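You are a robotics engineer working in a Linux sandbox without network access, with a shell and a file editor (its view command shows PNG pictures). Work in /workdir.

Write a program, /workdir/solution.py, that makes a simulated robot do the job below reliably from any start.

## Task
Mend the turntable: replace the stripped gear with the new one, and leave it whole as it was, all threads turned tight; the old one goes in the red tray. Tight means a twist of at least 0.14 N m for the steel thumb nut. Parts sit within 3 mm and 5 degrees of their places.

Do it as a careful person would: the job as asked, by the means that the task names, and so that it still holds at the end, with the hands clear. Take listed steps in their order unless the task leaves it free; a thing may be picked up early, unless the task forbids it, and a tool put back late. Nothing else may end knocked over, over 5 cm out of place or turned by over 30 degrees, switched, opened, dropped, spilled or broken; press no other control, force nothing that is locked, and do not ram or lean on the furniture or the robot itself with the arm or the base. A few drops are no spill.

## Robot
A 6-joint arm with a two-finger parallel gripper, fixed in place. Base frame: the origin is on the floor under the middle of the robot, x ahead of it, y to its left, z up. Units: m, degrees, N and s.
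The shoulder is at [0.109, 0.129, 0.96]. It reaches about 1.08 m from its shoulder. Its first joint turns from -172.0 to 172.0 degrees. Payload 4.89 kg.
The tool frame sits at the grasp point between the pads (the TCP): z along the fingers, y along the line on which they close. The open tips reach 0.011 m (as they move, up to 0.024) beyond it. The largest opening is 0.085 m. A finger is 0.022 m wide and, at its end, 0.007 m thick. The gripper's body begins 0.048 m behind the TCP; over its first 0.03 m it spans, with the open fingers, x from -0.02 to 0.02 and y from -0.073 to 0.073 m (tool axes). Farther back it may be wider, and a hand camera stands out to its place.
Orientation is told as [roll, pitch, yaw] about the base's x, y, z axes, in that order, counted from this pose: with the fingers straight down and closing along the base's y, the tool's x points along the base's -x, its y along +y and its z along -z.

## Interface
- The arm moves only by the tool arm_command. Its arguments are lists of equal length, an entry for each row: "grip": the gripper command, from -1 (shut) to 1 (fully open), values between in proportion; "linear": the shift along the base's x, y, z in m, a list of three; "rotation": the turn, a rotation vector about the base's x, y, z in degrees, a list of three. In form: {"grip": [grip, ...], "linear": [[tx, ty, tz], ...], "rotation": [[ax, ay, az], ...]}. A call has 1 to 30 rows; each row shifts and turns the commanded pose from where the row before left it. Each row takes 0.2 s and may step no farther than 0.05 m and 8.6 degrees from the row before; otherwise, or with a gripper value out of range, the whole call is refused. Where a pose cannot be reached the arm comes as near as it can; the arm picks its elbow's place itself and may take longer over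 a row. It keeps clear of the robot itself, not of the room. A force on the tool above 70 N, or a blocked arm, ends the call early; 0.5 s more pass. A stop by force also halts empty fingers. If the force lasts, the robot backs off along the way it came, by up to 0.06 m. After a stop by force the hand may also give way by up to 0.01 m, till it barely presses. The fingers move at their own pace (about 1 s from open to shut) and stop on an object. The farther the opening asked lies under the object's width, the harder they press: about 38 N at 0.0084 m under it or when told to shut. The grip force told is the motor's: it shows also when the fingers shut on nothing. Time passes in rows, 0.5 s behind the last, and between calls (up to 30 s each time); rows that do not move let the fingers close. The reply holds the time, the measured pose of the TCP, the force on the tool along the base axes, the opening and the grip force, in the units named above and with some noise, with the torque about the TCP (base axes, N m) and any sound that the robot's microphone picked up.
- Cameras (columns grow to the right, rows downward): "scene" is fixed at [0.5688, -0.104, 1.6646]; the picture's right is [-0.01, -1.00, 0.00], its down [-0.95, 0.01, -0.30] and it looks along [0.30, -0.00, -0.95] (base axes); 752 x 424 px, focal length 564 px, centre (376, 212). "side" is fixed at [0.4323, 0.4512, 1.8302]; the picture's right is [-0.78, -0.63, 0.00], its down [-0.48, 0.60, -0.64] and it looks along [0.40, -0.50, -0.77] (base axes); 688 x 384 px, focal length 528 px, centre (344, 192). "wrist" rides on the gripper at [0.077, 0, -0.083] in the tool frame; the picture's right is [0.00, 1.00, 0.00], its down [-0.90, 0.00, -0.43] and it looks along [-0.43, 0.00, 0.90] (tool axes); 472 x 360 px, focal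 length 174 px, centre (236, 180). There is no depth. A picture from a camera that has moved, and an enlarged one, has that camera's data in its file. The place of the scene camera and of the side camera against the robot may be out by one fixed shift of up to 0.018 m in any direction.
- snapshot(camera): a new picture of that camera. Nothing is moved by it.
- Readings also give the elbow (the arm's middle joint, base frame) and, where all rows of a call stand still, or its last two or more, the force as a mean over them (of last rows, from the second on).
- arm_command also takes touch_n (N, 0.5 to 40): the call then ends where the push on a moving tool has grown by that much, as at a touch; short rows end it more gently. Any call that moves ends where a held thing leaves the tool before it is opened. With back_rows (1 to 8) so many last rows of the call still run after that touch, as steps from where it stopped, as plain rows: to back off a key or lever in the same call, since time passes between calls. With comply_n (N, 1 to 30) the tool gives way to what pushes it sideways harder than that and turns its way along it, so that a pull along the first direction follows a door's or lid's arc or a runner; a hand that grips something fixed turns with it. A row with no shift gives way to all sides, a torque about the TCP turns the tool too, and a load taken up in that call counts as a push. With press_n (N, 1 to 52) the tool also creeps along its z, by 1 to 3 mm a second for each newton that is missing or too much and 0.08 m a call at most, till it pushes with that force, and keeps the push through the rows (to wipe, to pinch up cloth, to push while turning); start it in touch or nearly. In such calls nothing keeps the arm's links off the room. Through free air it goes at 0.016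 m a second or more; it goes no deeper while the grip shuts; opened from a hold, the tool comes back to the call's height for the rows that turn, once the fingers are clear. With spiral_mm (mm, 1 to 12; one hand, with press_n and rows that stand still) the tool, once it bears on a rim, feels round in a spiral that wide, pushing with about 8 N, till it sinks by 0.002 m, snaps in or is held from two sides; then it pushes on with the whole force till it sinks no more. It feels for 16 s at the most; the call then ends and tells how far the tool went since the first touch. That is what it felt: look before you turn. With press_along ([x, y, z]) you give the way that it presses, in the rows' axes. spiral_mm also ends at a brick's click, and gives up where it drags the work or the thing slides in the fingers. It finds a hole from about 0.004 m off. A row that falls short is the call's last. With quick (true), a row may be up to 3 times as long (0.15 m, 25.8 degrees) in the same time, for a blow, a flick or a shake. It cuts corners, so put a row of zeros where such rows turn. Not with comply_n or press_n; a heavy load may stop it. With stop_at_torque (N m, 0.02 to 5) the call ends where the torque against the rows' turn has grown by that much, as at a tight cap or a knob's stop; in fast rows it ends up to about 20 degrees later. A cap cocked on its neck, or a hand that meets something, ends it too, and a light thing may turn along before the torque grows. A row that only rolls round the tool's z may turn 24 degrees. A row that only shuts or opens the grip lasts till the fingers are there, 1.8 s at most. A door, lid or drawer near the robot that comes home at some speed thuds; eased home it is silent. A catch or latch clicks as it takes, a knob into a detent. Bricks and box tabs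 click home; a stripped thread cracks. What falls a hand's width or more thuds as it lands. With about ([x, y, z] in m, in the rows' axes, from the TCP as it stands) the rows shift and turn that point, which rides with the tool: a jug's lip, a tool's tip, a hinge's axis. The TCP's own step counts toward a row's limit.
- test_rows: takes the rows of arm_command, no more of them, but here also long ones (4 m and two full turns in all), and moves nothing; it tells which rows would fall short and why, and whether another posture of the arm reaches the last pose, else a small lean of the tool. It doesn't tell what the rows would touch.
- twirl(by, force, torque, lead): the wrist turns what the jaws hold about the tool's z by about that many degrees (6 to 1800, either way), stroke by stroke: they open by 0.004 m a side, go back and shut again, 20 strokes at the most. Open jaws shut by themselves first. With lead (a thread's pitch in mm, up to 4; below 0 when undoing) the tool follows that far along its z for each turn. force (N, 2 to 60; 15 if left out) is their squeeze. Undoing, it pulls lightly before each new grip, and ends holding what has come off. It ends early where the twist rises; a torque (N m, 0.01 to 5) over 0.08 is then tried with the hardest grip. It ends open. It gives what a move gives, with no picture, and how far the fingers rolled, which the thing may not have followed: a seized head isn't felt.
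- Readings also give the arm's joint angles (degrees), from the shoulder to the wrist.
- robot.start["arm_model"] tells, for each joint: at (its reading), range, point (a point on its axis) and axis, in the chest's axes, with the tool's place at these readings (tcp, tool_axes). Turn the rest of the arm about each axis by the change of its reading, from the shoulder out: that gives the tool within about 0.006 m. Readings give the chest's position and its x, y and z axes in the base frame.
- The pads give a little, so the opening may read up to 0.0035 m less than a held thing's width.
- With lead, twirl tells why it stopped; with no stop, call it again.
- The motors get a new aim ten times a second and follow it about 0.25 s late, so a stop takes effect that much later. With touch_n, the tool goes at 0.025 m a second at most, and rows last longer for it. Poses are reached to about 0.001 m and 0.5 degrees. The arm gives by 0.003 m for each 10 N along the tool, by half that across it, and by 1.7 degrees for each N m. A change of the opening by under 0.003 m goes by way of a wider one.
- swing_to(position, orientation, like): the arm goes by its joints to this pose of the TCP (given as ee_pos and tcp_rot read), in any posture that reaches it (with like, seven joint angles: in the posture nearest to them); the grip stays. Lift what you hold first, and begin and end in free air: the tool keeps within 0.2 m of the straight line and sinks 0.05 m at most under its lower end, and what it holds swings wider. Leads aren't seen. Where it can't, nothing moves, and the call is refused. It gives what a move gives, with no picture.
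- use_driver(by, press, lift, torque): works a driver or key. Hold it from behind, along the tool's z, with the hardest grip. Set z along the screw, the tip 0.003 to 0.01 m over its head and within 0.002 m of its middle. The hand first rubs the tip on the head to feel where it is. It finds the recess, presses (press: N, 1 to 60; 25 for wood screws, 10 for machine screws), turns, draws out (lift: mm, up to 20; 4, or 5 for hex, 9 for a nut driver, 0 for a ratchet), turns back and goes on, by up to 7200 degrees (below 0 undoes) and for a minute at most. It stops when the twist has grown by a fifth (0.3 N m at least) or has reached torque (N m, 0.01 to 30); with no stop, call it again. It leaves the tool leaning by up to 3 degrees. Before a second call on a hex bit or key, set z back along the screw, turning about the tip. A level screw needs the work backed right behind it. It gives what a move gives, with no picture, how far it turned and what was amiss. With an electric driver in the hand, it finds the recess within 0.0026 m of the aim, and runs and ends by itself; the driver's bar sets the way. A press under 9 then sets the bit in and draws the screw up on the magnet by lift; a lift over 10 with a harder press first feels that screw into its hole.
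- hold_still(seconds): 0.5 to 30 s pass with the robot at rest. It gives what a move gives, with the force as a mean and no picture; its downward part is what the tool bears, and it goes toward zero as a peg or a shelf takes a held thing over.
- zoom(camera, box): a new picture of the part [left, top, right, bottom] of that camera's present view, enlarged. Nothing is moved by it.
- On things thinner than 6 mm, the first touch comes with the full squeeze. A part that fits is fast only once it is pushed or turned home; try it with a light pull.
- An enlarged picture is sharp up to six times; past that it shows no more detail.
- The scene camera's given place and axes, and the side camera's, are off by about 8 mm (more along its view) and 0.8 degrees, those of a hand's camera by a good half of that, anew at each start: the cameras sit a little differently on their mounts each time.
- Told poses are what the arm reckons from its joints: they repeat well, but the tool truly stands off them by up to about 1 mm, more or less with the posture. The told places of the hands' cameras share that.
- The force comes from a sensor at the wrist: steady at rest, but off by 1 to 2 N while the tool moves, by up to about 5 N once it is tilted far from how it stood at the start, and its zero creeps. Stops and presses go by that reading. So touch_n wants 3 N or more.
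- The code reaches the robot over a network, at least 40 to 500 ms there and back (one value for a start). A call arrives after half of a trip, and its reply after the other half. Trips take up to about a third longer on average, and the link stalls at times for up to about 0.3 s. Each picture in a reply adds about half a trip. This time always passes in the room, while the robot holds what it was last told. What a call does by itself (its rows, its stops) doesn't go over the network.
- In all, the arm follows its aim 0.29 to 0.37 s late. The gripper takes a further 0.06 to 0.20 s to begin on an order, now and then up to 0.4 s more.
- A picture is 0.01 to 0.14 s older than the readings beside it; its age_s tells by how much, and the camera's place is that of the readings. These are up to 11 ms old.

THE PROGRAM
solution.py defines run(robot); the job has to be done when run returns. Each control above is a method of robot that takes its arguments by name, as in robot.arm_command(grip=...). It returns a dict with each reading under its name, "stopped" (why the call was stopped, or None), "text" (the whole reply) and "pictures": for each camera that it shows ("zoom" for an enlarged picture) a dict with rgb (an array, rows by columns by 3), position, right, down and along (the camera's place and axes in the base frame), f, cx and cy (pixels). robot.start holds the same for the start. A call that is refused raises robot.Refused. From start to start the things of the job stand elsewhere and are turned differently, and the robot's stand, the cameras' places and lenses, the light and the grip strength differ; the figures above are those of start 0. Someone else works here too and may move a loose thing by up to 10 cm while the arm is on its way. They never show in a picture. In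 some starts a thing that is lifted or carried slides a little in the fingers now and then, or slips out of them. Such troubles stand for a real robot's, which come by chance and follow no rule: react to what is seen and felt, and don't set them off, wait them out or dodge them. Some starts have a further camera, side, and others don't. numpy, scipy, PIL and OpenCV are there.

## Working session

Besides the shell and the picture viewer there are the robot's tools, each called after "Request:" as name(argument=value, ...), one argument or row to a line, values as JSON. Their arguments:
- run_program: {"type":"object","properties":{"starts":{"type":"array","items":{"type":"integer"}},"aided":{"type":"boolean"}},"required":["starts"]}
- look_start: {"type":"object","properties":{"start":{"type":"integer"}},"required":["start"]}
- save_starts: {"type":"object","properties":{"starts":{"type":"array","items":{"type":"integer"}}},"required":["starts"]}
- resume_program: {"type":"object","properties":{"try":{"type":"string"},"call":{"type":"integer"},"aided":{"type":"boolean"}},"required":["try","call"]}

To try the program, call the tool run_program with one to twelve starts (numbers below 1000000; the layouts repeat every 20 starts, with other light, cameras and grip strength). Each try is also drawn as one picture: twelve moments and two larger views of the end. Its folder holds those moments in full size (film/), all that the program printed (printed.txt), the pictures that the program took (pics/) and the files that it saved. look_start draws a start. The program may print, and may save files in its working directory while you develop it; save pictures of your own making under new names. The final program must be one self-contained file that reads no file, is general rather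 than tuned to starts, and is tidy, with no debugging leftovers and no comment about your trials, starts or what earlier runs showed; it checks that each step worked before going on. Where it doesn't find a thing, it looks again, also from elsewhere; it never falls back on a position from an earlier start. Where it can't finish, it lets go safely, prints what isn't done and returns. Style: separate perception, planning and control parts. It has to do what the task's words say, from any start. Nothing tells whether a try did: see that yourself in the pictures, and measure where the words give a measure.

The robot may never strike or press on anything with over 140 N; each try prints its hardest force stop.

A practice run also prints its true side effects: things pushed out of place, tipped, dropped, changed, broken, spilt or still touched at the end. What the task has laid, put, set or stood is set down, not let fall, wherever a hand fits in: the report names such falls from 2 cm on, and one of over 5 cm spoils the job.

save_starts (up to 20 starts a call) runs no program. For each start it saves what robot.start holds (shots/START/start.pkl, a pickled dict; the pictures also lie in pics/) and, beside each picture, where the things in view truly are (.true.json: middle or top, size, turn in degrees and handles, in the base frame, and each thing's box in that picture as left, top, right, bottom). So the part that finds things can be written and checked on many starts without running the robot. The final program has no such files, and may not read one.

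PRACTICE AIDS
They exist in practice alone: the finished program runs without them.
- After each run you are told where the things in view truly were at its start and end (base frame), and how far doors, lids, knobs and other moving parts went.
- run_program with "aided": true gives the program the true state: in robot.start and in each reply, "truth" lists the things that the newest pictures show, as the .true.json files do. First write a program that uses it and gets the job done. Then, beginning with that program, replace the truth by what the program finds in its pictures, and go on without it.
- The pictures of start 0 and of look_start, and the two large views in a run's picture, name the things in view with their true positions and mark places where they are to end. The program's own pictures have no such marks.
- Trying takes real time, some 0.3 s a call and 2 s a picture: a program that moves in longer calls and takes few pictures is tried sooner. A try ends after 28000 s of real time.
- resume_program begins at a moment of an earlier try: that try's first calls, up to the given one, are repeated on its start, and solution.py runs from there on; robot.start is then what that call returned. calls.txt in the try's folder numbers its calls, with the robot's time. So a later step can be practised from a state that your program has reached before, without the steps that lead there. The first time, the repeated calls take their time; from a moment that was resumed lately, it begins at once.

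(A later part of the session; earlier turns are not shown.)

View /tmp/m.png

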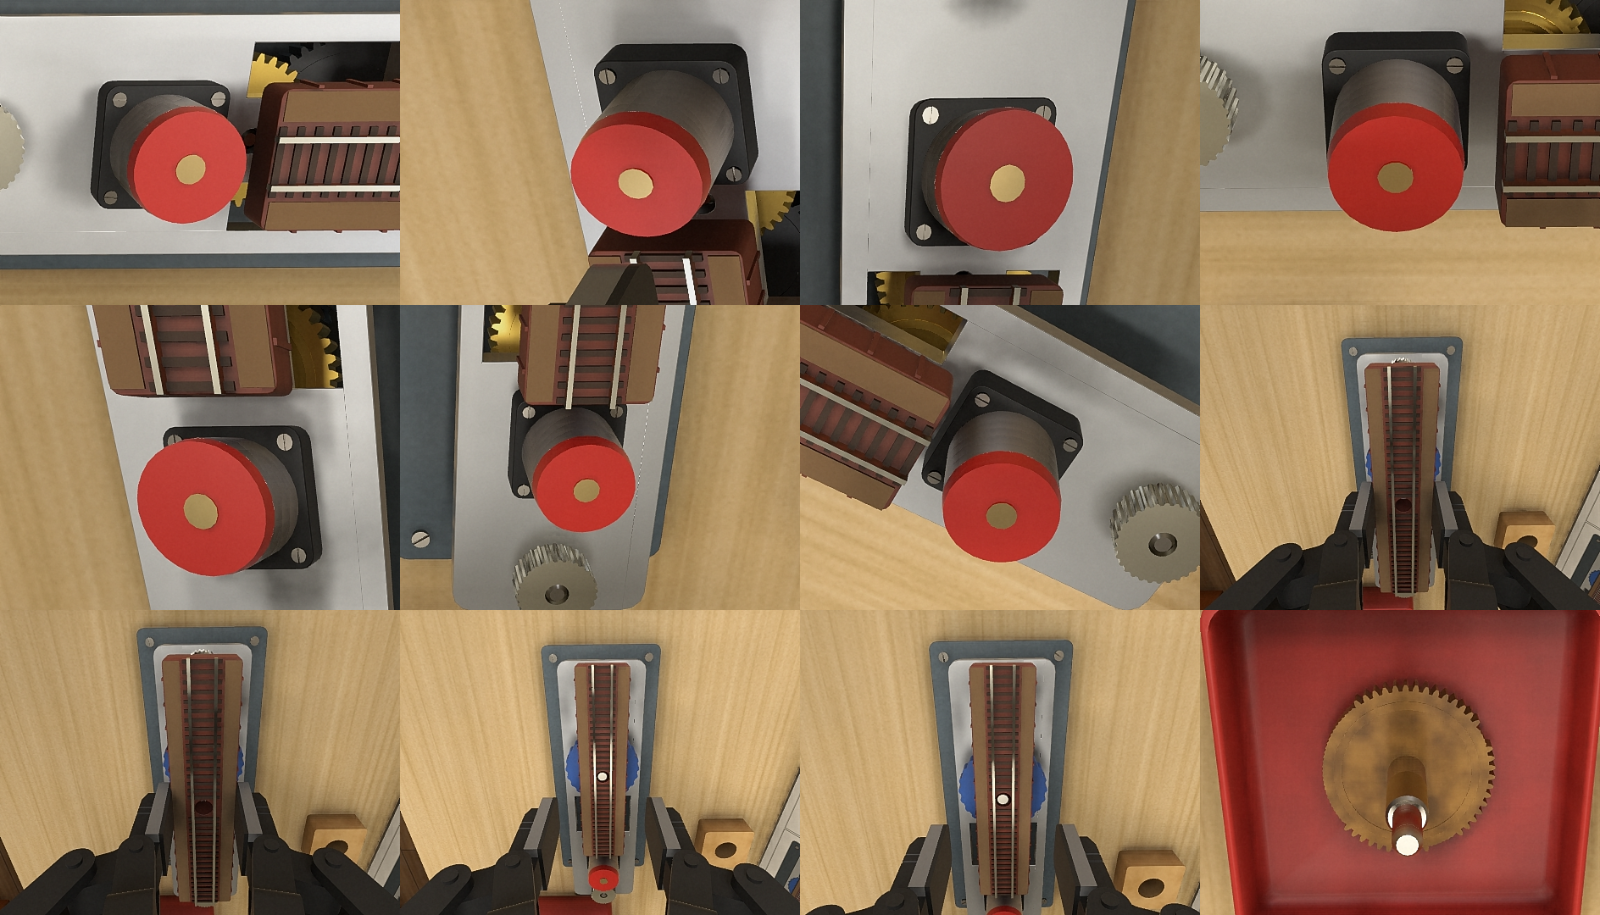

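View /tmp/e.png

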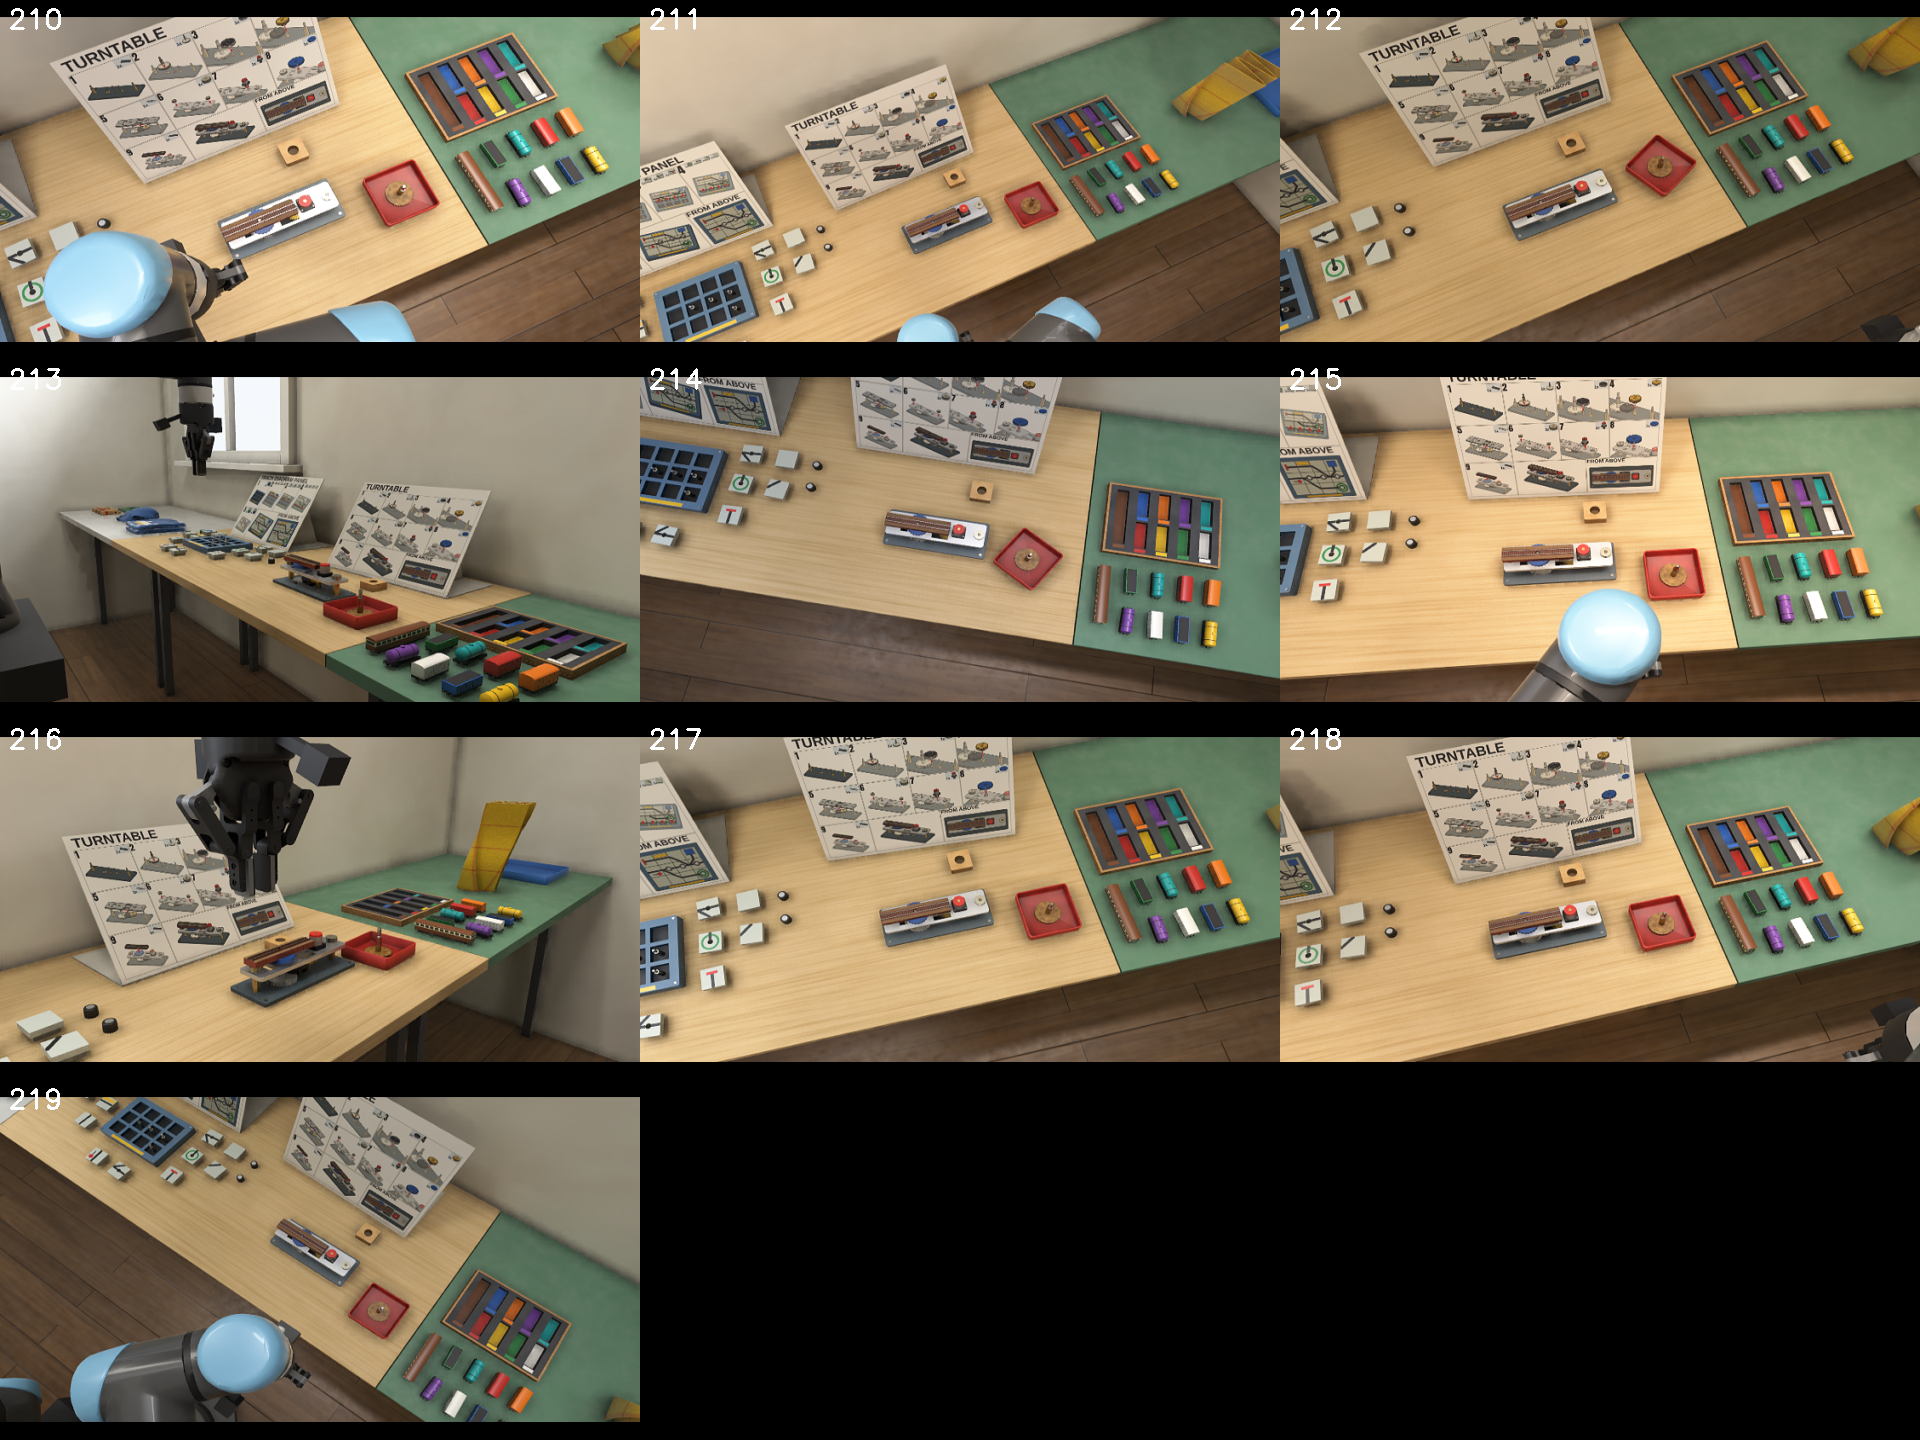

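```bash
cd /workdir && cmp solution.py dev/solution_v2.py
```

```text
(no output)
```

Request:
run_program(
  starts=[31400,52721,78342,104563,233984,377705,451226,598847,720468,912389],
  aided=false,
)

```text
start 31400: the program ran to its end; ended at 985 s after 516 calls; force stops 0; side effects: none; picture: runs/032_start31400/film.png
truly, at the start (base frame, m): new gear middle [0.962, -0.294, 0.771], turned 49.0 degrees; black step gear middle [0.84, -0.077, 0.766], turned -90.0 degrees; brass step gear middle [0.84, -0.106, 0.771], turned -90.0 degrees; aluminium bearing plate middle [0.84, -0.081, 0.786], turned -90.0 degrees; turntable motor middle [0.84, -0.13, 0.796], turned -90.0 degrees; blue index disc middle [0.84, -0.043, 0.8], turned -90.0 degrees; turntable deck middle [0.84, -0.043, 0.811], turned -90.0 degrees; steel thumb nut middle [0.84, 0.012, 0.795], turned -90.0 degrees; steel thumb nut middle [0.84, -0.173, 0.795], turned -90.0 degrees; stripped gear middle [0.84, -0.043, 0.783], turned -90.0 degrees; red tray top [0.819, -0.284, 0.744], turned 171.0 degrees; turntable base middle [0.84, -0.08, 0.77], turned -90.0 degrees
truly, at the end (base frame, m): new gear middle [0.84, -0.043, 0.783], turned 139.0 degrees; black step gear middle [0.84, -0.077, 0.766], turned -90.0 degrees; brass step gear middle [0.84, -0.106, 0.771], turned -90.0 degrees; aluminium bearing plate middle [0.841, -0.081, 0.786], turned -90.0 degrees; turntable motor middle [0.84, -0.13, 0.796], turned -90.0 degrees; blue index disc middle [0.841, -0.043, 0.8], turned -89.0 degrees; turntable deck middle [0.841, -0.043, 0.811], turned -90.0 degrees; steel thumb nut middle [0.84, 0.012, 0.795], turned 72.0 degrees; steel thumb nut middle [0.84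, -0.173, 0.795], turned 78.0 degrees; stripped gear middle [0.819, -0.284, 0.775], turned -99.0 degrees; red tray top [0.819, -0.284, 0.744], turned 171.0 degrees; turntable base middle [0.84, -0.08, 0.77], turned -90.0 degrees
The thumb nut at the deck took a twist of 0.21 N m.
The thumb nut at the motor took a twist of 0.30 N m.
The turntable is mended, and the stripped gear is in the red tray.

start 52721: the program ran to its end; ended at 1277 s after 584 calls; force stops 0; side effects: none; picture: runs/032_start52721/film.png
truly, at the start (base frame, m): new gear middle [0.808, -0.049, 0.771], turned 31.0 degrees; black step gear middle [0.69, -0.077, 0.766], turned -90.0 degrees; brass step gear middle [0.69, -0.106, 0.771], turned -90.0 degrees; aluminium bearing plate middle [0.69, -0.081, 0.786], turned -90.0 degrees; turntable motor middle [0.69, -0.13, 0.796], turned -90.0 degrees; blue index disc middle [0.69, -0.043, 0.8], turned -90.0 degrees; turntable deck middle [0.69, -0.043, 0.811], turned -90.0 degrees; steel thumb nut middle [0.69, 0.012, 0.795], turned -90.0 degrees; steel thumb nut middle [0.69, -0.173, 0.795], turned -90.0 degrees; stripped gear middle [0.69, -0.043, 0.783], turned -90.0 degrees; red tray top [0.645, -0.305, 0.744], turned -90.0 degrees; red tray middle [0.645, -0.305, 0.755], turned -90.0 degrees; brown railcar middle [0.605, -0.452, 0.756], turned -89.0 degrees; turntable base middle [0.69, -0.08, 0.77], turned -90.0 degrees; purple tank wagon middle [0.553, -0.51, 0.756], turned -93.0 degrees; green coal wagon middle [0.647, -0.51, 0.751], turned -87.0 degrees
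truly, at the end (base frame, m): new gear middle [0.69, -0.043, 0.783], turned 110.0 degrees; black step gear middle [0.69, -0.077, 0.766], turned -83.0 degrees; brass step gear middle [0.69, -0.106, 0.771], turned -90.0 degrees; aluminium bearing plate middle [0.69, -0.08, 0.786], turned -90.0 degrees; turntable motor middle [0.69, -0.13, 0.796], turned -90.0 degrees; blue index disc middle [0.69, -0.043, 0.8], turned -88.0 degrees; turntable deck middle [0.69, -0.043, 0.811], turned 90.0 degrees; steel thumb nut middle [0.69, 0.012, 0.795], turned 69.0 degrees; steel thumb nut middle [0.69, -0.173, 0.795], turned 72.0 degrees; stripped gear middle [0.645, -0.306, 0.775], turned -90.0 degrees; red tray top [0.645, -0.305, 0.744], turned -90.0 degrees; red tray middle [0.645, -0.305, 0.755], turned -90.0 degrees; brown railcar middle [0.605, -0.452, 0.756], turned -89.0 degrees; turntable base middle [0.69, -0.08, 0.77], turned -90.0 degrees; purple tank wagon middle [0.553, -0.51, 0.756], turned -93.0 degrees; green coal wagon middle [0.647, -0.51, 0.751], turned -87.0 degrees
taking off the deck: the deck slipped out of the fingers; trying again
taking off the deck: the deck slipped out of the fingers; trying again
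fitting the thumb nut at the deck: it has shifted in the fingers; trying again
fitting the thumb nut at the deck: the thumb nut at the deck slipped out of the fingers; trying again
The thumb nut at the deck took a twist of 0.38 N m.
The thumb nut at the motor took a twist of 0.23 N m.
fitting the index disc: the index disc is not where it was; trying again
The turntable is mended, and the stripped gear is in the red tray.

start 78342: the program ran to its end; ended at 1488 s after 632 calls; force stops 0; side effects: none; picture: runs/032_start78342/film.png
truly, at the start (base frame, m): new gear middle [0.912, -0.289, 0.771], turned 52.0 degrees; black step gear middle [0.84, -0.027, 0.766], turned -90.0 degrees; brass step gear middle [0.84, -0.056, 0.771], turned -90.0 degrees; aluminium bearing plate middle [0.84, -0.031, 0.786], turned -90.0 degrees; turntable motor middle [0.84, -0.08, 0.796], turned -90.0 degrees; blue index disc middle [0.84, 0.007, 0.8], turned -90.0 degrees; turntable deck middle [0.84, 0.007, 0.811], turned -90.0 degrees; steel thumb nut middle [0.84, 0.062, 0.795], turned -90.0 degrees; steel thumb nut middle [0.84, -0.123, 0.795], turned -90.0 degrees; stripped gear middle [0.84, 0.007, 0.783], turned -90.0 degrees; red tray top [0.795, -0.255, 0.744], turned -90.0 degrees
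truly, at the end (base frame, m): new gear middle [0.84, 0.007, 0.783], turned 141.0 degrees; black step gear middle [0.84, -0.027, 0.766], turned -90.0 degrees; brass step gear middle [0.84, -0.056, 0.771], turned -46.0 degrees; aluminium bearing plate middle [0.84, -0.03, 0.786], turned -90.0 degrees; turntable motor middle [0.84, -0.08, 0.796], turned -90.0 degrees; blue index disc middle [0.84, 0.007, 0.8], turned -89.0 degrees; turntable deck middle [0.84, 0.007, 0.811], turned -90.0 degrees; steel thumb nut middle [0.84, 0.062, 0.795], turned 75.0 degrees; steel thumb nut middle [0.84, -0.123, 0.795], turned 74.0 degrees; stripped gear middle [0.796, -0.255, 0.775], turned 178.0 degrees; red tray top [0.795, -0.255, 0.744], turned -90.0 degrees
taking off the deck: it has shifted in the fingers; trying again
taking off the deck: the deck slipped out of the fingers; trying again
taking off the bearing plate: the bearing plate slipped out of the fingers; trying again
taking off the brass gear: the brass gear slipped out of the fingers; trying again
fitting the new gear: it has slid in the fingers; trying again
The thumb nut at the deck took a twist of 0.31 N m.
The thumb nut at the motor took a twist of 0.34 N m.
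The turntable is mended, and the stripped gear is in the red tray.

start 104563: the program ran to its end; ended at 956 s after 518 calls; force stops 0; side effects: none; picture: runs/032_start104563/film.png
truly, at the start (base frame, m): new gear middle [0.849, -0.203, 0.771], turned -58.0 degrees; black step gear middle [0.74, -0.027, 0.766], turned -90.0 degrees; brass step gear middle [0.74, -0.056, 0.771], turned -90.0 degrees; aluminium bearing plate middle [0.74, -0.031, 0.786], turned -90.0 degrees; turntable motor middle [0.74, -0.08, 0.796], turned -90.0 degrees; blue index disc middle [0.74, 0.007, 0.8], turned -90.0 degrees; turntable deck middle [0.74, 0.007, 0.811], turned -90.0 degrees; steel thumb nut middle [0.74, 0.062, 0.795], turned -90.0 degrees; steel thumb nut middle [0.74, -0.123, 0.795], turned -90.0 degrees; stripped gear middle [0.74, 0.007, 0.783], turned -90.0 degrees; red tray top [0.695, -0.255, 0.744], turned -90.0 degrees; purple tank wagon middle [0.603, -0.46, 0.756], turned -93.0 degrees; brown railcar middle [0.655, -0.402, 0.756], turned -89.0 degrees
truly, at the end (base frame, m): new gear middle [0.74, 0.007, 0.783], turned 16.0 degrees; black step gear middle [0.74, -0.027, 0.766], turned -90.0 degrees; brass step gear middle [0.74, -0.056, 0.771], turned -90.0 degrees; aluminium bearing plate middle [0.741, -0.031, 0.786], turned -90.0 degrees; turntable motor middle [0.74, -0.081, 0.796], turned -90.0 degrees; blue index disc middle [0.741, 0.007, 0.8], turned -90.0 degrees; turntable deck middle [0.741, 0.007, 0.811], turned -90.0 degrees; steel thumb nut middle [0.74, 0.062, 0.795], turned 15.0 degrees; steel thumb nut middle [0.74, -0.123, 0.795], turned 71.0 degrees; stripped gear middle [0.696, -0.256, 0.775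], turned 179.0 degrees; red tray top [0.695, -0.255, 0.744], turned -90.0 degrees; purple tank wagon middle [0.603, -0.46, 0.756], turned -93.0 degrees; brown railcar middle [0.655, -0.402, 0.756], turned -89.0 degrees
The thumb nut at the deck took a twist of 0.32 N m.
The thumb nut at the motor took a twist of 0.22 N m.
The turntable is mended, and the stripped gear is in the red tray.

start 233984: the program ran to its end; ended at 1041 s after 544 calls; force stops 0; side effects: none; picture: runs/032_start233984/film.png
truly, at the start (base frame, m): new gear middle [0.839, -0.239, 0.771], turned 166.0 degrees; black step gear middle [0.74, -0.077, 0.766], turned -90.0 degrees; brass step gear middle [0.74, -0.106, 0.771], turned -90.0 degrees; aluminium bearing plate middle [0.74, -0.081, 0.786], turned -90.0 degrees; turntable motor middle [0.74, -0.13, 0.796], turned -90.0 degrees; blue index disc middle [0.74, -0.043, 0.8], turned -90.0 degrees; turntable deck middle [0.74, -0.043, 0.811], turned -90.0 degrees; steel thumb nut middle [0.74, -0.173, 0.795], turned -90.0 degrees; stripped gear middle [0.74, -0.043, 0.783], turned -90.0 degrees; red tray top [0.695, -0.305, 0.744], turned -90.0 degrees; red tray middle [0.695, -0.305, 0.755], turned -90.0 degrees; turntable base middle [0.74, -0.08, 0.77], turned -90.0 degrees; brown railcar middle [0.655, -0.452, 0.756], turned -89.0 degrees
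truly, at the end (base frame, m): new gear middle [0.741, -0.043, 0.783], turned -104.0 degrees; black step gear middle [0.74, -0.077, 0.766], turned -90.0 degrees; brass step gear middle [0.74, -0.106, 0.771], turned -90.0 degrees; aluminium bearing plate middle [0.74, -0.081, 0.786], turned -90.0 degrees; turntable motor middle [0.74, -0.13, 0.796], turned -91.0 degrees; blue index disc middle [0.74, -0.043, 0.8], turned -90.0 degrees; turntable deck middle [0.741, -0.043, 0.811], turned -90.0 degrees; steel thumb nut middle [0.74, -0.173, 0.795], turned 77.0 degrees; stripped gear middle [0.695, -0.306, 0.775], turned -90.0 degrees; red tray top [0.695, -0.305, 0.744], turned -90.0 degrees; red tray middle [0.695, -0.305, 0.755], turned -90.0 degrees; turntable base middle [0.74, -0.08, 0.77], turned -90.0 degrees; brown railcar middle [0.655, -0.452, 0.756], turned -89.0 degrees
fitting the black gear: the black gear is not where it was; trying again
The thumb nut at the deck took a twist of 0.26 N m.
The thumb nut at the motor took a twist of 0.29 N m.
The turntable is mended, and the stripped gear is in the red tray.

start 377705: the program ran to its end; ended at 1203 s after 566 calls; force stops 0; side effects: none; picture: runs/032_start377705/film.png
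truly, at the start (base frame, m): new gear middle [0.914, -0.247, 0.771], turned -18.0 degrees; black step gear middle [0.84, 0.023, 0.766], turned -90.0 degrees; brass step gear middle [0.84, -0.006, 0.771], turned -90.0 degrees; aluminium bearing plate middle [0.84, 0.019, 0.786], turned -90.0 degrees; turntable motor middle [0.84, -0.03, 0.796], turned -90.0 degrees; blue index disc middle [0.84, 0.057, 0.8], turned -90.0 degrees; turntable deck middle [0.84, 0.057, 0.811], turned -90.0 degrees; steel thumb nut middle [0.84, -0.073, 0.795], turned -90.0 degrees; stripped gear middle [0.84, 0.057, 0.783], turned -90.0 degrees; red tray top [0.795, -0.205, 0.744], turned -90.0 degrees
truly, at the end (base frame, m): new gear middle [0.84, 0.057, 0.783], turned 82.0 degrees; black step gear middle [0.841, 0.023, 0.766], turned -90.0 degrees; brass step gear middle [0.841, -0.006, 0.771], turned -89.0 degrees; aluminium bearing plate middle [0.841, 0.019, 0.786], turned -90.0 degrees; turntable motor middle [0.84, -0.03, 0.796], turned -90.0 degrees; blue index disc middle [0.84, 0.057, 0.8], turned -90.0 degrees; turntable deck middle [0.841, 0.057, 0.811], turned -90.0 degrees; steel thumb nut middle [0.84, -0.073, 0.795], turned 71.0 degrees; stripped gear middle [0.796, -0.205, 0.775], turned 180.0 degrees; red tray top [0.795, -0.205, 0.744], turned -90.0 degrees
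fitting the bearing plate: the bearing plate slipped out of the fingers; trying again
The thumb nut at the deck took a twist of 0.34 N m.
The thumb nut at the motor took a twist of 0.27 N m.
The turntable is mended, and the stripped gear is in the red tray.

start 451226: the program ran to its end; ended at 1189 s after 571 calls; force stops 0; side effects: none; picture: runs/032_start451226/film.png
truly, at the start (base frame, m): new gear middle [0.88, -0.333, 0.771], turned -141.0 degrees; black step gear middle [0.79, -0.077, 0.766], turned -90.0 degrees; brass step gear middle [0.79, -0.106, 0.771], turned -90.0 degrees; aluminium bearing plate middle [0.79, -0.081, 0.786], turned -90.0 degrees; turntable motor middle [0.79, -0.13, 0.796], turned -90.0 degrees; blue index disc middle [0.79, -0.043, 0.8], turned -90.0 degrees; turntable deck middle [0.79, -0.043, 0.811], turned -90.0 degrees; steel thumb nut middle [0.79, -0.173, 0.795], turned -90.0 degrees; stripped gear middle [0.79, -0.043, 0.783], turned -90.0 degrees; red tray top [0.745, -0.305, 0.744], turned -90.0 degrees; red tray middle [0.745, -0.305, 0.755], turned -90.0 degrees; turntable base middle [0.79, -0.08, 0.77], turned -90.0 degrees; brown railcar middle [0.705, -0.452, 0.756], turned -89.0 degrees; purple tank wagon middle [0.653, -0.51, 0.756], turned -93.0 degrees
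truly, at the end (base frame, m): new gear middle [0.79, -0.043, 0.783], turned -43.0 degrees; black step gear middle [0.79, -0.077, 0.766], turned -90.0 degrees; brass step gear middle [0.79, -0.106, 0.771], turned -90.0 degrees; aluminium bearing plate middle [0.791, -0.081, 0.786], turned -90.0 degrees; turntable motor middle [0.791, -0.13, 0.796], turned -90.0 degrees; blue index disc middle [0.791, -0.043, 0.8], turned -78.0 degrees; turntable deck middle [0.791, -0.043, 0.811], turned -90.0 degrees; steel thumb nut middle [0.79, -0.173, 0.795], turned 73.0 degrees; stripped gear middle [0.745, -0.304, 0.775], turned 180.0 degrees; red tray top [0.745, -0.305, 0.744], turned -90.0 degrees; red tray middle [0.745, -0.305, 0.755], turned -90.0 degrees; turntable base middle [0.79, -0.08, 0.77], turned -90.0 degrees; brown railcar middle [0.705, -0.452, 0.756], turned -89.0 degrees; purple tank wagon middle [0.653, -0.51, 0.756], turned -93.0 degrees
fitting the new gear: the new gear is not where it was; trying again
The thumb nut at the deck took a twist of 0.32 N m.
The thumb nut at the motor took a twist of 0.20 N m.
fitting the index disc: it has slid in the fingers; trying again
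The turntable is mended, and the stripped gear is in the red tray.

start 598847: the program ran to its end; ended at 1098 s after 571 calls; force stops 0; side effects: none; picture: runs/032_start598847/film.png
truly, at the start (base frame, m): new gear middle [0.945, -0.199, 0.771], turned -34.0 degrees; black step gear middle [0.84, 0.023, 0.766], turned -90.0 degrees; brass step gear middle [0.84, -0.006, 0.771], turned -90.0 degrees; aluminium bearing plate middle [0.84, 0.019, 0.786], turned -90.0 degrees; turntable motor middle [0.84, -0.03, 0.796], turned -90.0 degrees; blue index disc middle [0.84, 0.057, 0.8], turned -90.0 degrees; turntable deck middle [0.84, 0.057, 0.811], turned -90.0 degrees; steel thumb nut middle [0.84, 0.112, 0.795], turned -90.0 degrees; steel thumb nut middle [0.84, -0.073, 0.795], turned -90.0 degrees; stripped gear middle [0.84, 0.057, 0.783], turned -90.0 degrees; red tray top [0.795, -0.205, 0.744], turned -90.0 degrees; turntable base middle [0.84, 0.02, 0.77], turned -90.0 degrees
truly, at the end (base frame, m): new gear middle [0.84, 0.057, 0.783], turned 57.0 degrees; black step gear middle [0.84, 0.023, 0.766], turned -90.0 degrees; brass step gear middle [0.84, -0.006, 0.771], turned -90.0 degrees; aluminium bearing plate middle [0.841, 0.019, 0.786], turned -90.0 degrees; turntable motor middle [0.84, -0.03, 0.796], turned -90.0 degrees; blue index disc middle [0.84, 0.057, 0.8], turned -90.0 degrees; turntable deck middle [0.84, 0.057, 0.811], turned -90.0 degrees; steel thumb nut middle [0.84, 0.112, 0.795], turned 66.0 degrees; steel thumb nut middle [0.84, -0.073, 0.795], turned 73.0 degrees; stripped gear middle [0.796, -0.204, 0.775], turned -180.0 degrees; red tray top [0.795, -0.205, 0.744], turned -90.0 degrees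; turntable base middle [0.84, 0.02, 0.77], turned -90.0 degrees
fitting the new gear: it has slid in the fingers; trying again
fitting the brass gear: the brass gear slipped out of the fingers; trying again
The thumb nut at the deck took a twist of 0.20 N m.
The thumb nut at the motor took a twist of 0.31 N m.
The turntable is mended, and the stripped gear is in the red tray.

start 720468: the program ran to its end; ended at 1081 s after 546 calls; force stops 0; side effects: none; picture: runs/032_start720468/film.png
truly, at the start (base frame, m): new gear middle [0.907, -0.378, 0.771], turned 100.0 degrees; black step gear middle [0.79, -0.127, 0.766], turned -90.0 degrees; brass step gear middle [0.79, -0.156, 0.771], turned -90.0 degrees; aluminium bearing plate middle [0.79, -0.131, 0.786], turned -90.0 degrees; turntable motor middle [0.79, -0.18, 0.796], turned -90.0 degrees; blue index disc middle [0.79, -0.093, 0.8], turned -90.0 degrees; turntable deck middle [0.79, -0.093, 0.811], turned -90.0 degrees; steel thumb nut middle [0.79, -0.223, 0.795], turned -90.0 degrees; stripped gear middle [0.79, -0.093, 0.783], turned -90.0 degrees; red tray top [0.745, -0.355, 0.744], turned -90.0 degrees; purple tank wagon middle [0.653, -0.56, 0.756], turned -93.0 degrees; white goods wagon middle [0.653, -0.617, 0.756], turned -88.0 degrees; blue coal wagon middle [0.653, -0.674, 0.751], turned -90.0 degrees; brown railcar middle [0.705, -0.502, 0.756], turned -89.0 degrees; yellow tank wagon middle [0.653, -0.731, 0.756], turned -92.0 degrees
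truly, at the end (base frame, m): new gear middle [0.789, -0.093, 0.783], turned -170.0 degrees; black step gear middle [0.789, -0.126, 0.766], turned -30.0 degrees; brass step gear middle [0.79, -0.156, 0.771], turned -90.0 degrees; aluminium bearing plate middle [0.79, -0.131, 0.786], turned -90.0 degrees; turntable motor middle [0.79, -0.18, 0.796], turned -90.0 degrees; blue index disc middle [0.789, -0.092, 0.8], turned -90.0 degrees; turntable deck middle [0.789, -0.093, 0.811], turned -90.0 degrees; steel thumb nut middle [0.789, -0.038, 0.795], turned 71.0 degrees; steel thumb nut middle [0.79, -0.223, 0.795], turned 71.0 degrees; stripped gear middle [0.745, -0.356, 0.775], turned -90.0 degrees; red tray top [0.745, -0.355, 0.744], turned -90.0 degrees; purple tank wagon middle [0.653, -0.56, 0.756], turned -93.0 degrees; white goods wagon middle [0.653, -0.617, 0.756], turned -88.0 degrees; blue coal wagon middle [0.653, -0.674, 0.751], turned -90.0 degrees; brown railcar middle [0.705, -0.502, 0.756], turned -89.0 degrees; yellow tank wagon middle [0.653, -0.731, 0.756], turned -92.0 degrees
fitting the black gear: the black gear is not where it was; trying again
The thumb nut at the deck took a twist of 0.37 N m.
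The thumb nut at the motor took a twist of 0.30 N m.
The turntable is mended, and the stripped gear is in the red tray.

start 912389: the program ran to its end; ended at 933 s after 518 calls; force stops 0; side effects: none; picture: runs/032_start912389/film.png
truly, at the start (base frame, m): new gear middle [0.777, -0.218, 0.771], turned 161.0 degrees; black step gear middle [0.69, -0.027, 0.766], turned -90.0 degrees; brass step gear middle [0.69, -0.056, 0.771], turned -90.0 degrees; aluminium bearing plate middle [0.69, -0.031, 0.786], turned -90.0 degrees; turntable motor middle [0.69, -0.08, 0.796], turned -90.0 degrees; blue index disc middle [0.69, 0.007, 0.8], turned -90.0 degrees; turntable deck middle [0.69, 0.007, 0.811], turned -90.0 degrees; steel thumb nut middle [0.69, 0.062, 0.795], turned -90.0 degrees; steel thumb nut middle [0.69, -0.123, 0.795], turned -90.0 degrees; stripped gear middle [0.69, 0.007, 0.783], turned -90.0 degrees; red tray top [0.645, -0.255, 0.744], turned -90.0 degrees; buffer stop tile middle [0.655, 0.427, 0.751], turned 2.0 degrees
truly, at the end (base frame, m): new gear middle [0.69, 0.007, 0.783], turned -109.0 degrees; black step gear middle [0.69, -0.027, 0.766], turned -90.0 degrees; brass step gear middle [0.69, -0.056, 0.771], turned -90.0 degrees; aluminium bearing plate middle [0.691, -0.031, 0.786], turned -90.0 degrees; turntable motor middle [0.691, -0.08, 0.796], turned -90.0 degrees; blue index disc middle [0.691, 0.007, 0.8], turned -90.0 degrees; turntable deck middle [0.691, 0.007, 0.811], turned -90.0 degrees; steel thumb nut middle [0.69, 0.062, 0.795], turned 71.0 degrees; steel thumb nut middle [0.69, -0.123, 0.795], turned 72.0 degrees; stripped gear middle [0.645, -0.256, 0.775], turned -90.0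 degrees; red tray top [0.645, -0.255, 0.744], turned -90.0 degrees; buffer stop tile middle [0.655, 0.427, 0.751], turned 2.0 degrees
The thumb nut at the deck took a twist of 0.22 N m.
The thumb nut at the motor took a twist of 0.21 N m.
The turntable is mended, and the stripped gear is in the red tray.
```

```bash
cd /workdir; python - <<'EOF'
import glob, cv2, numpy as np
f=sorted(glob.glob('runs/032_start52721/pics/*zoom*.png'), key=lambda p:int(p.split('/')[-1].split('_')[0]))
ims=[cv2.resize(cv2.imread(p),(640,488)) for p in (f[7],f[8],f[-3],f[-2])]
cv2.imwrite('/tmp/m.png',np.vstack([np.hstack(ims[i:i+2]) for i in (0,2)]))
ims=[]
for d in sorted(glob.glob('runs/032_start*')):
    im=cv2.imread(sorted(glob.glob(f'{d}/film/*.png'))[-1]); im=cv2.resize(im,(480,270)); cv2.putText(im,d.split('start')[1],(8,24),0,0.7,(255,255,255),2); ims.append(im)
ims+= [np.zeros_like(ims[0])]*2
cv2.imwrite('/tmp/e.png',np.vstack([np.hstack(ims[i:i+3]) for i in (0,3,6,9)]))
EOF
for k in "slipped out" "slid in\|shifted in" "not where it was"; do echo "$k: last10 $(cat runs/032_*/printed.txt | grep -c "$k") in $(grep -l "$k" runs/032_*/printed.txt | wc -l); all20 $(cat runs/03[12]_*/printed.txt | grep -c "$k") in $(grep -l "$k" runs/03[12]_*/printed.txt | wc -l)"; done; cat runs/03[12]_*/printed.txt | grep -o "twist of [0-9.]*" | sort | sed -n '1p;$p'
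cmp solution.py dev/solution_v2.py && cmp solution.py runs/032_start52721/solution.py && echo same; grep -n -i "truth\|debug\|pickle\|open(['\"]\|trial" solution.py | head
```

```text
slipped out: last10 8 in 4; all20 15 in 7
slid in\|shifted in: last10 5 in 4; all20 9 in 6
not where it was: last10 4 in 4; all20 6 in 6
twist of 0.18
twist of 0.38
same
```

View /tmp/m.png

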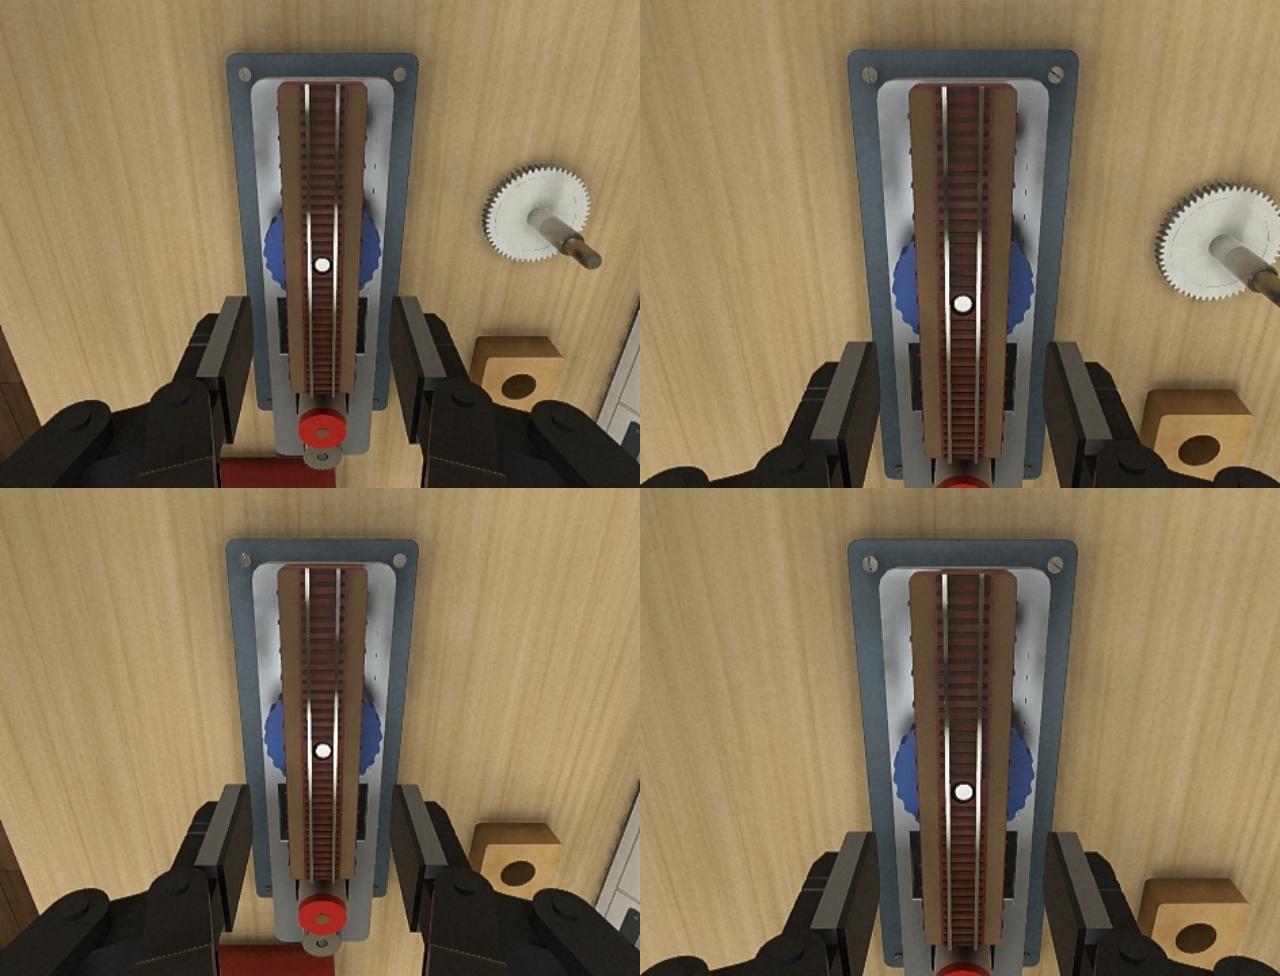

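View /tmp/e.png

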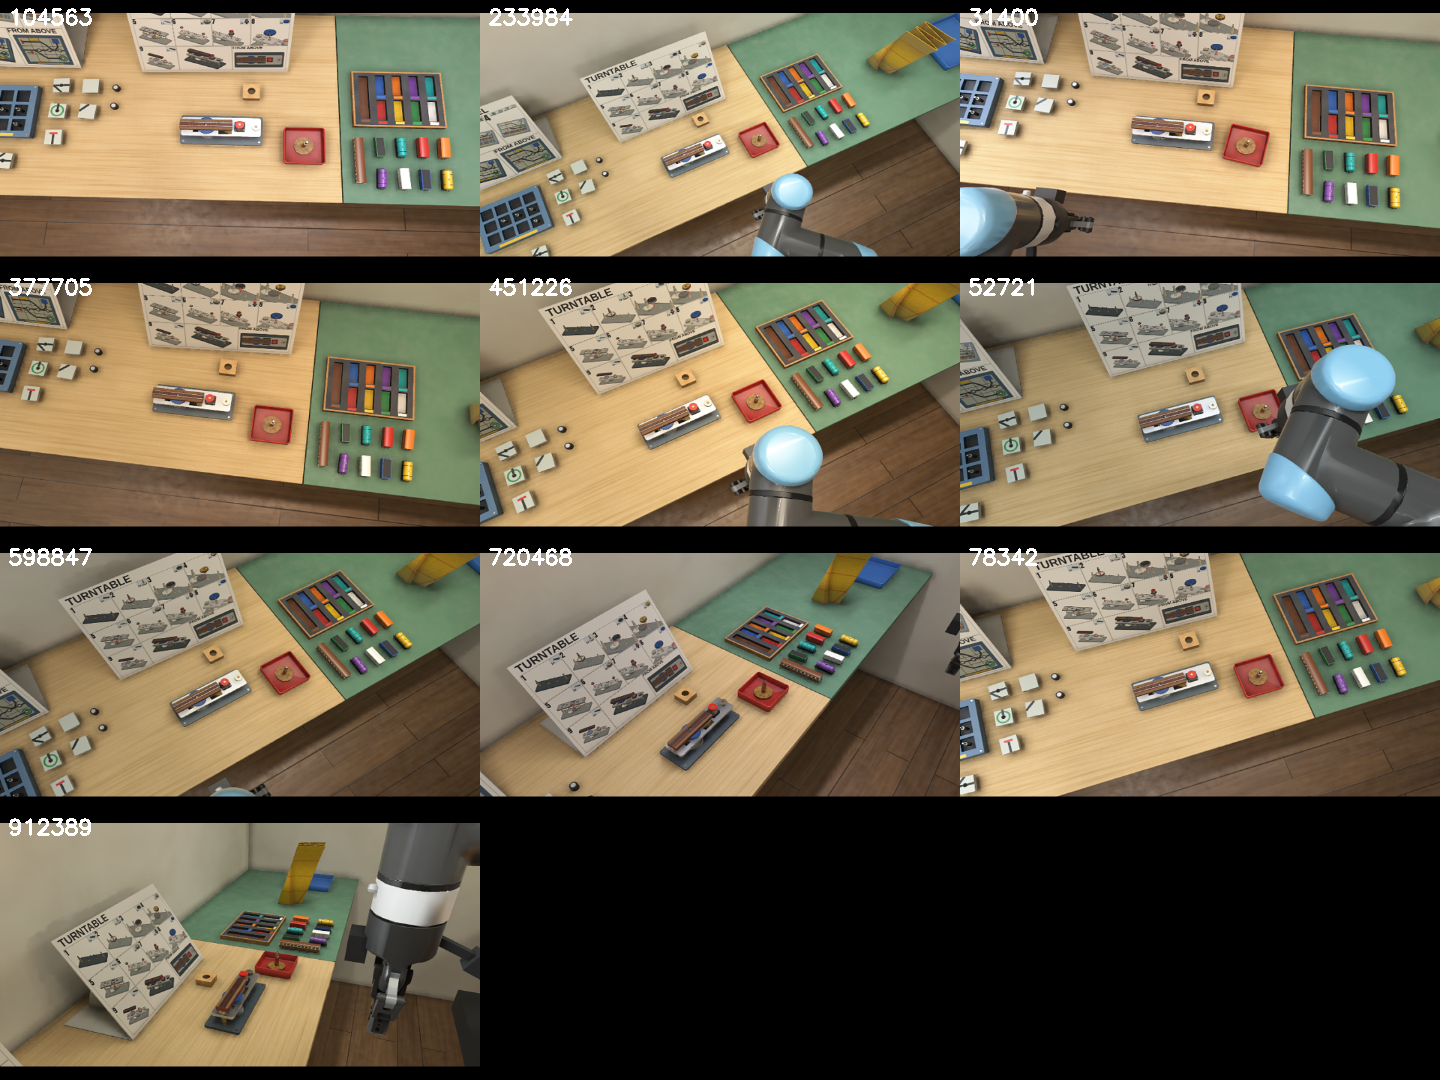

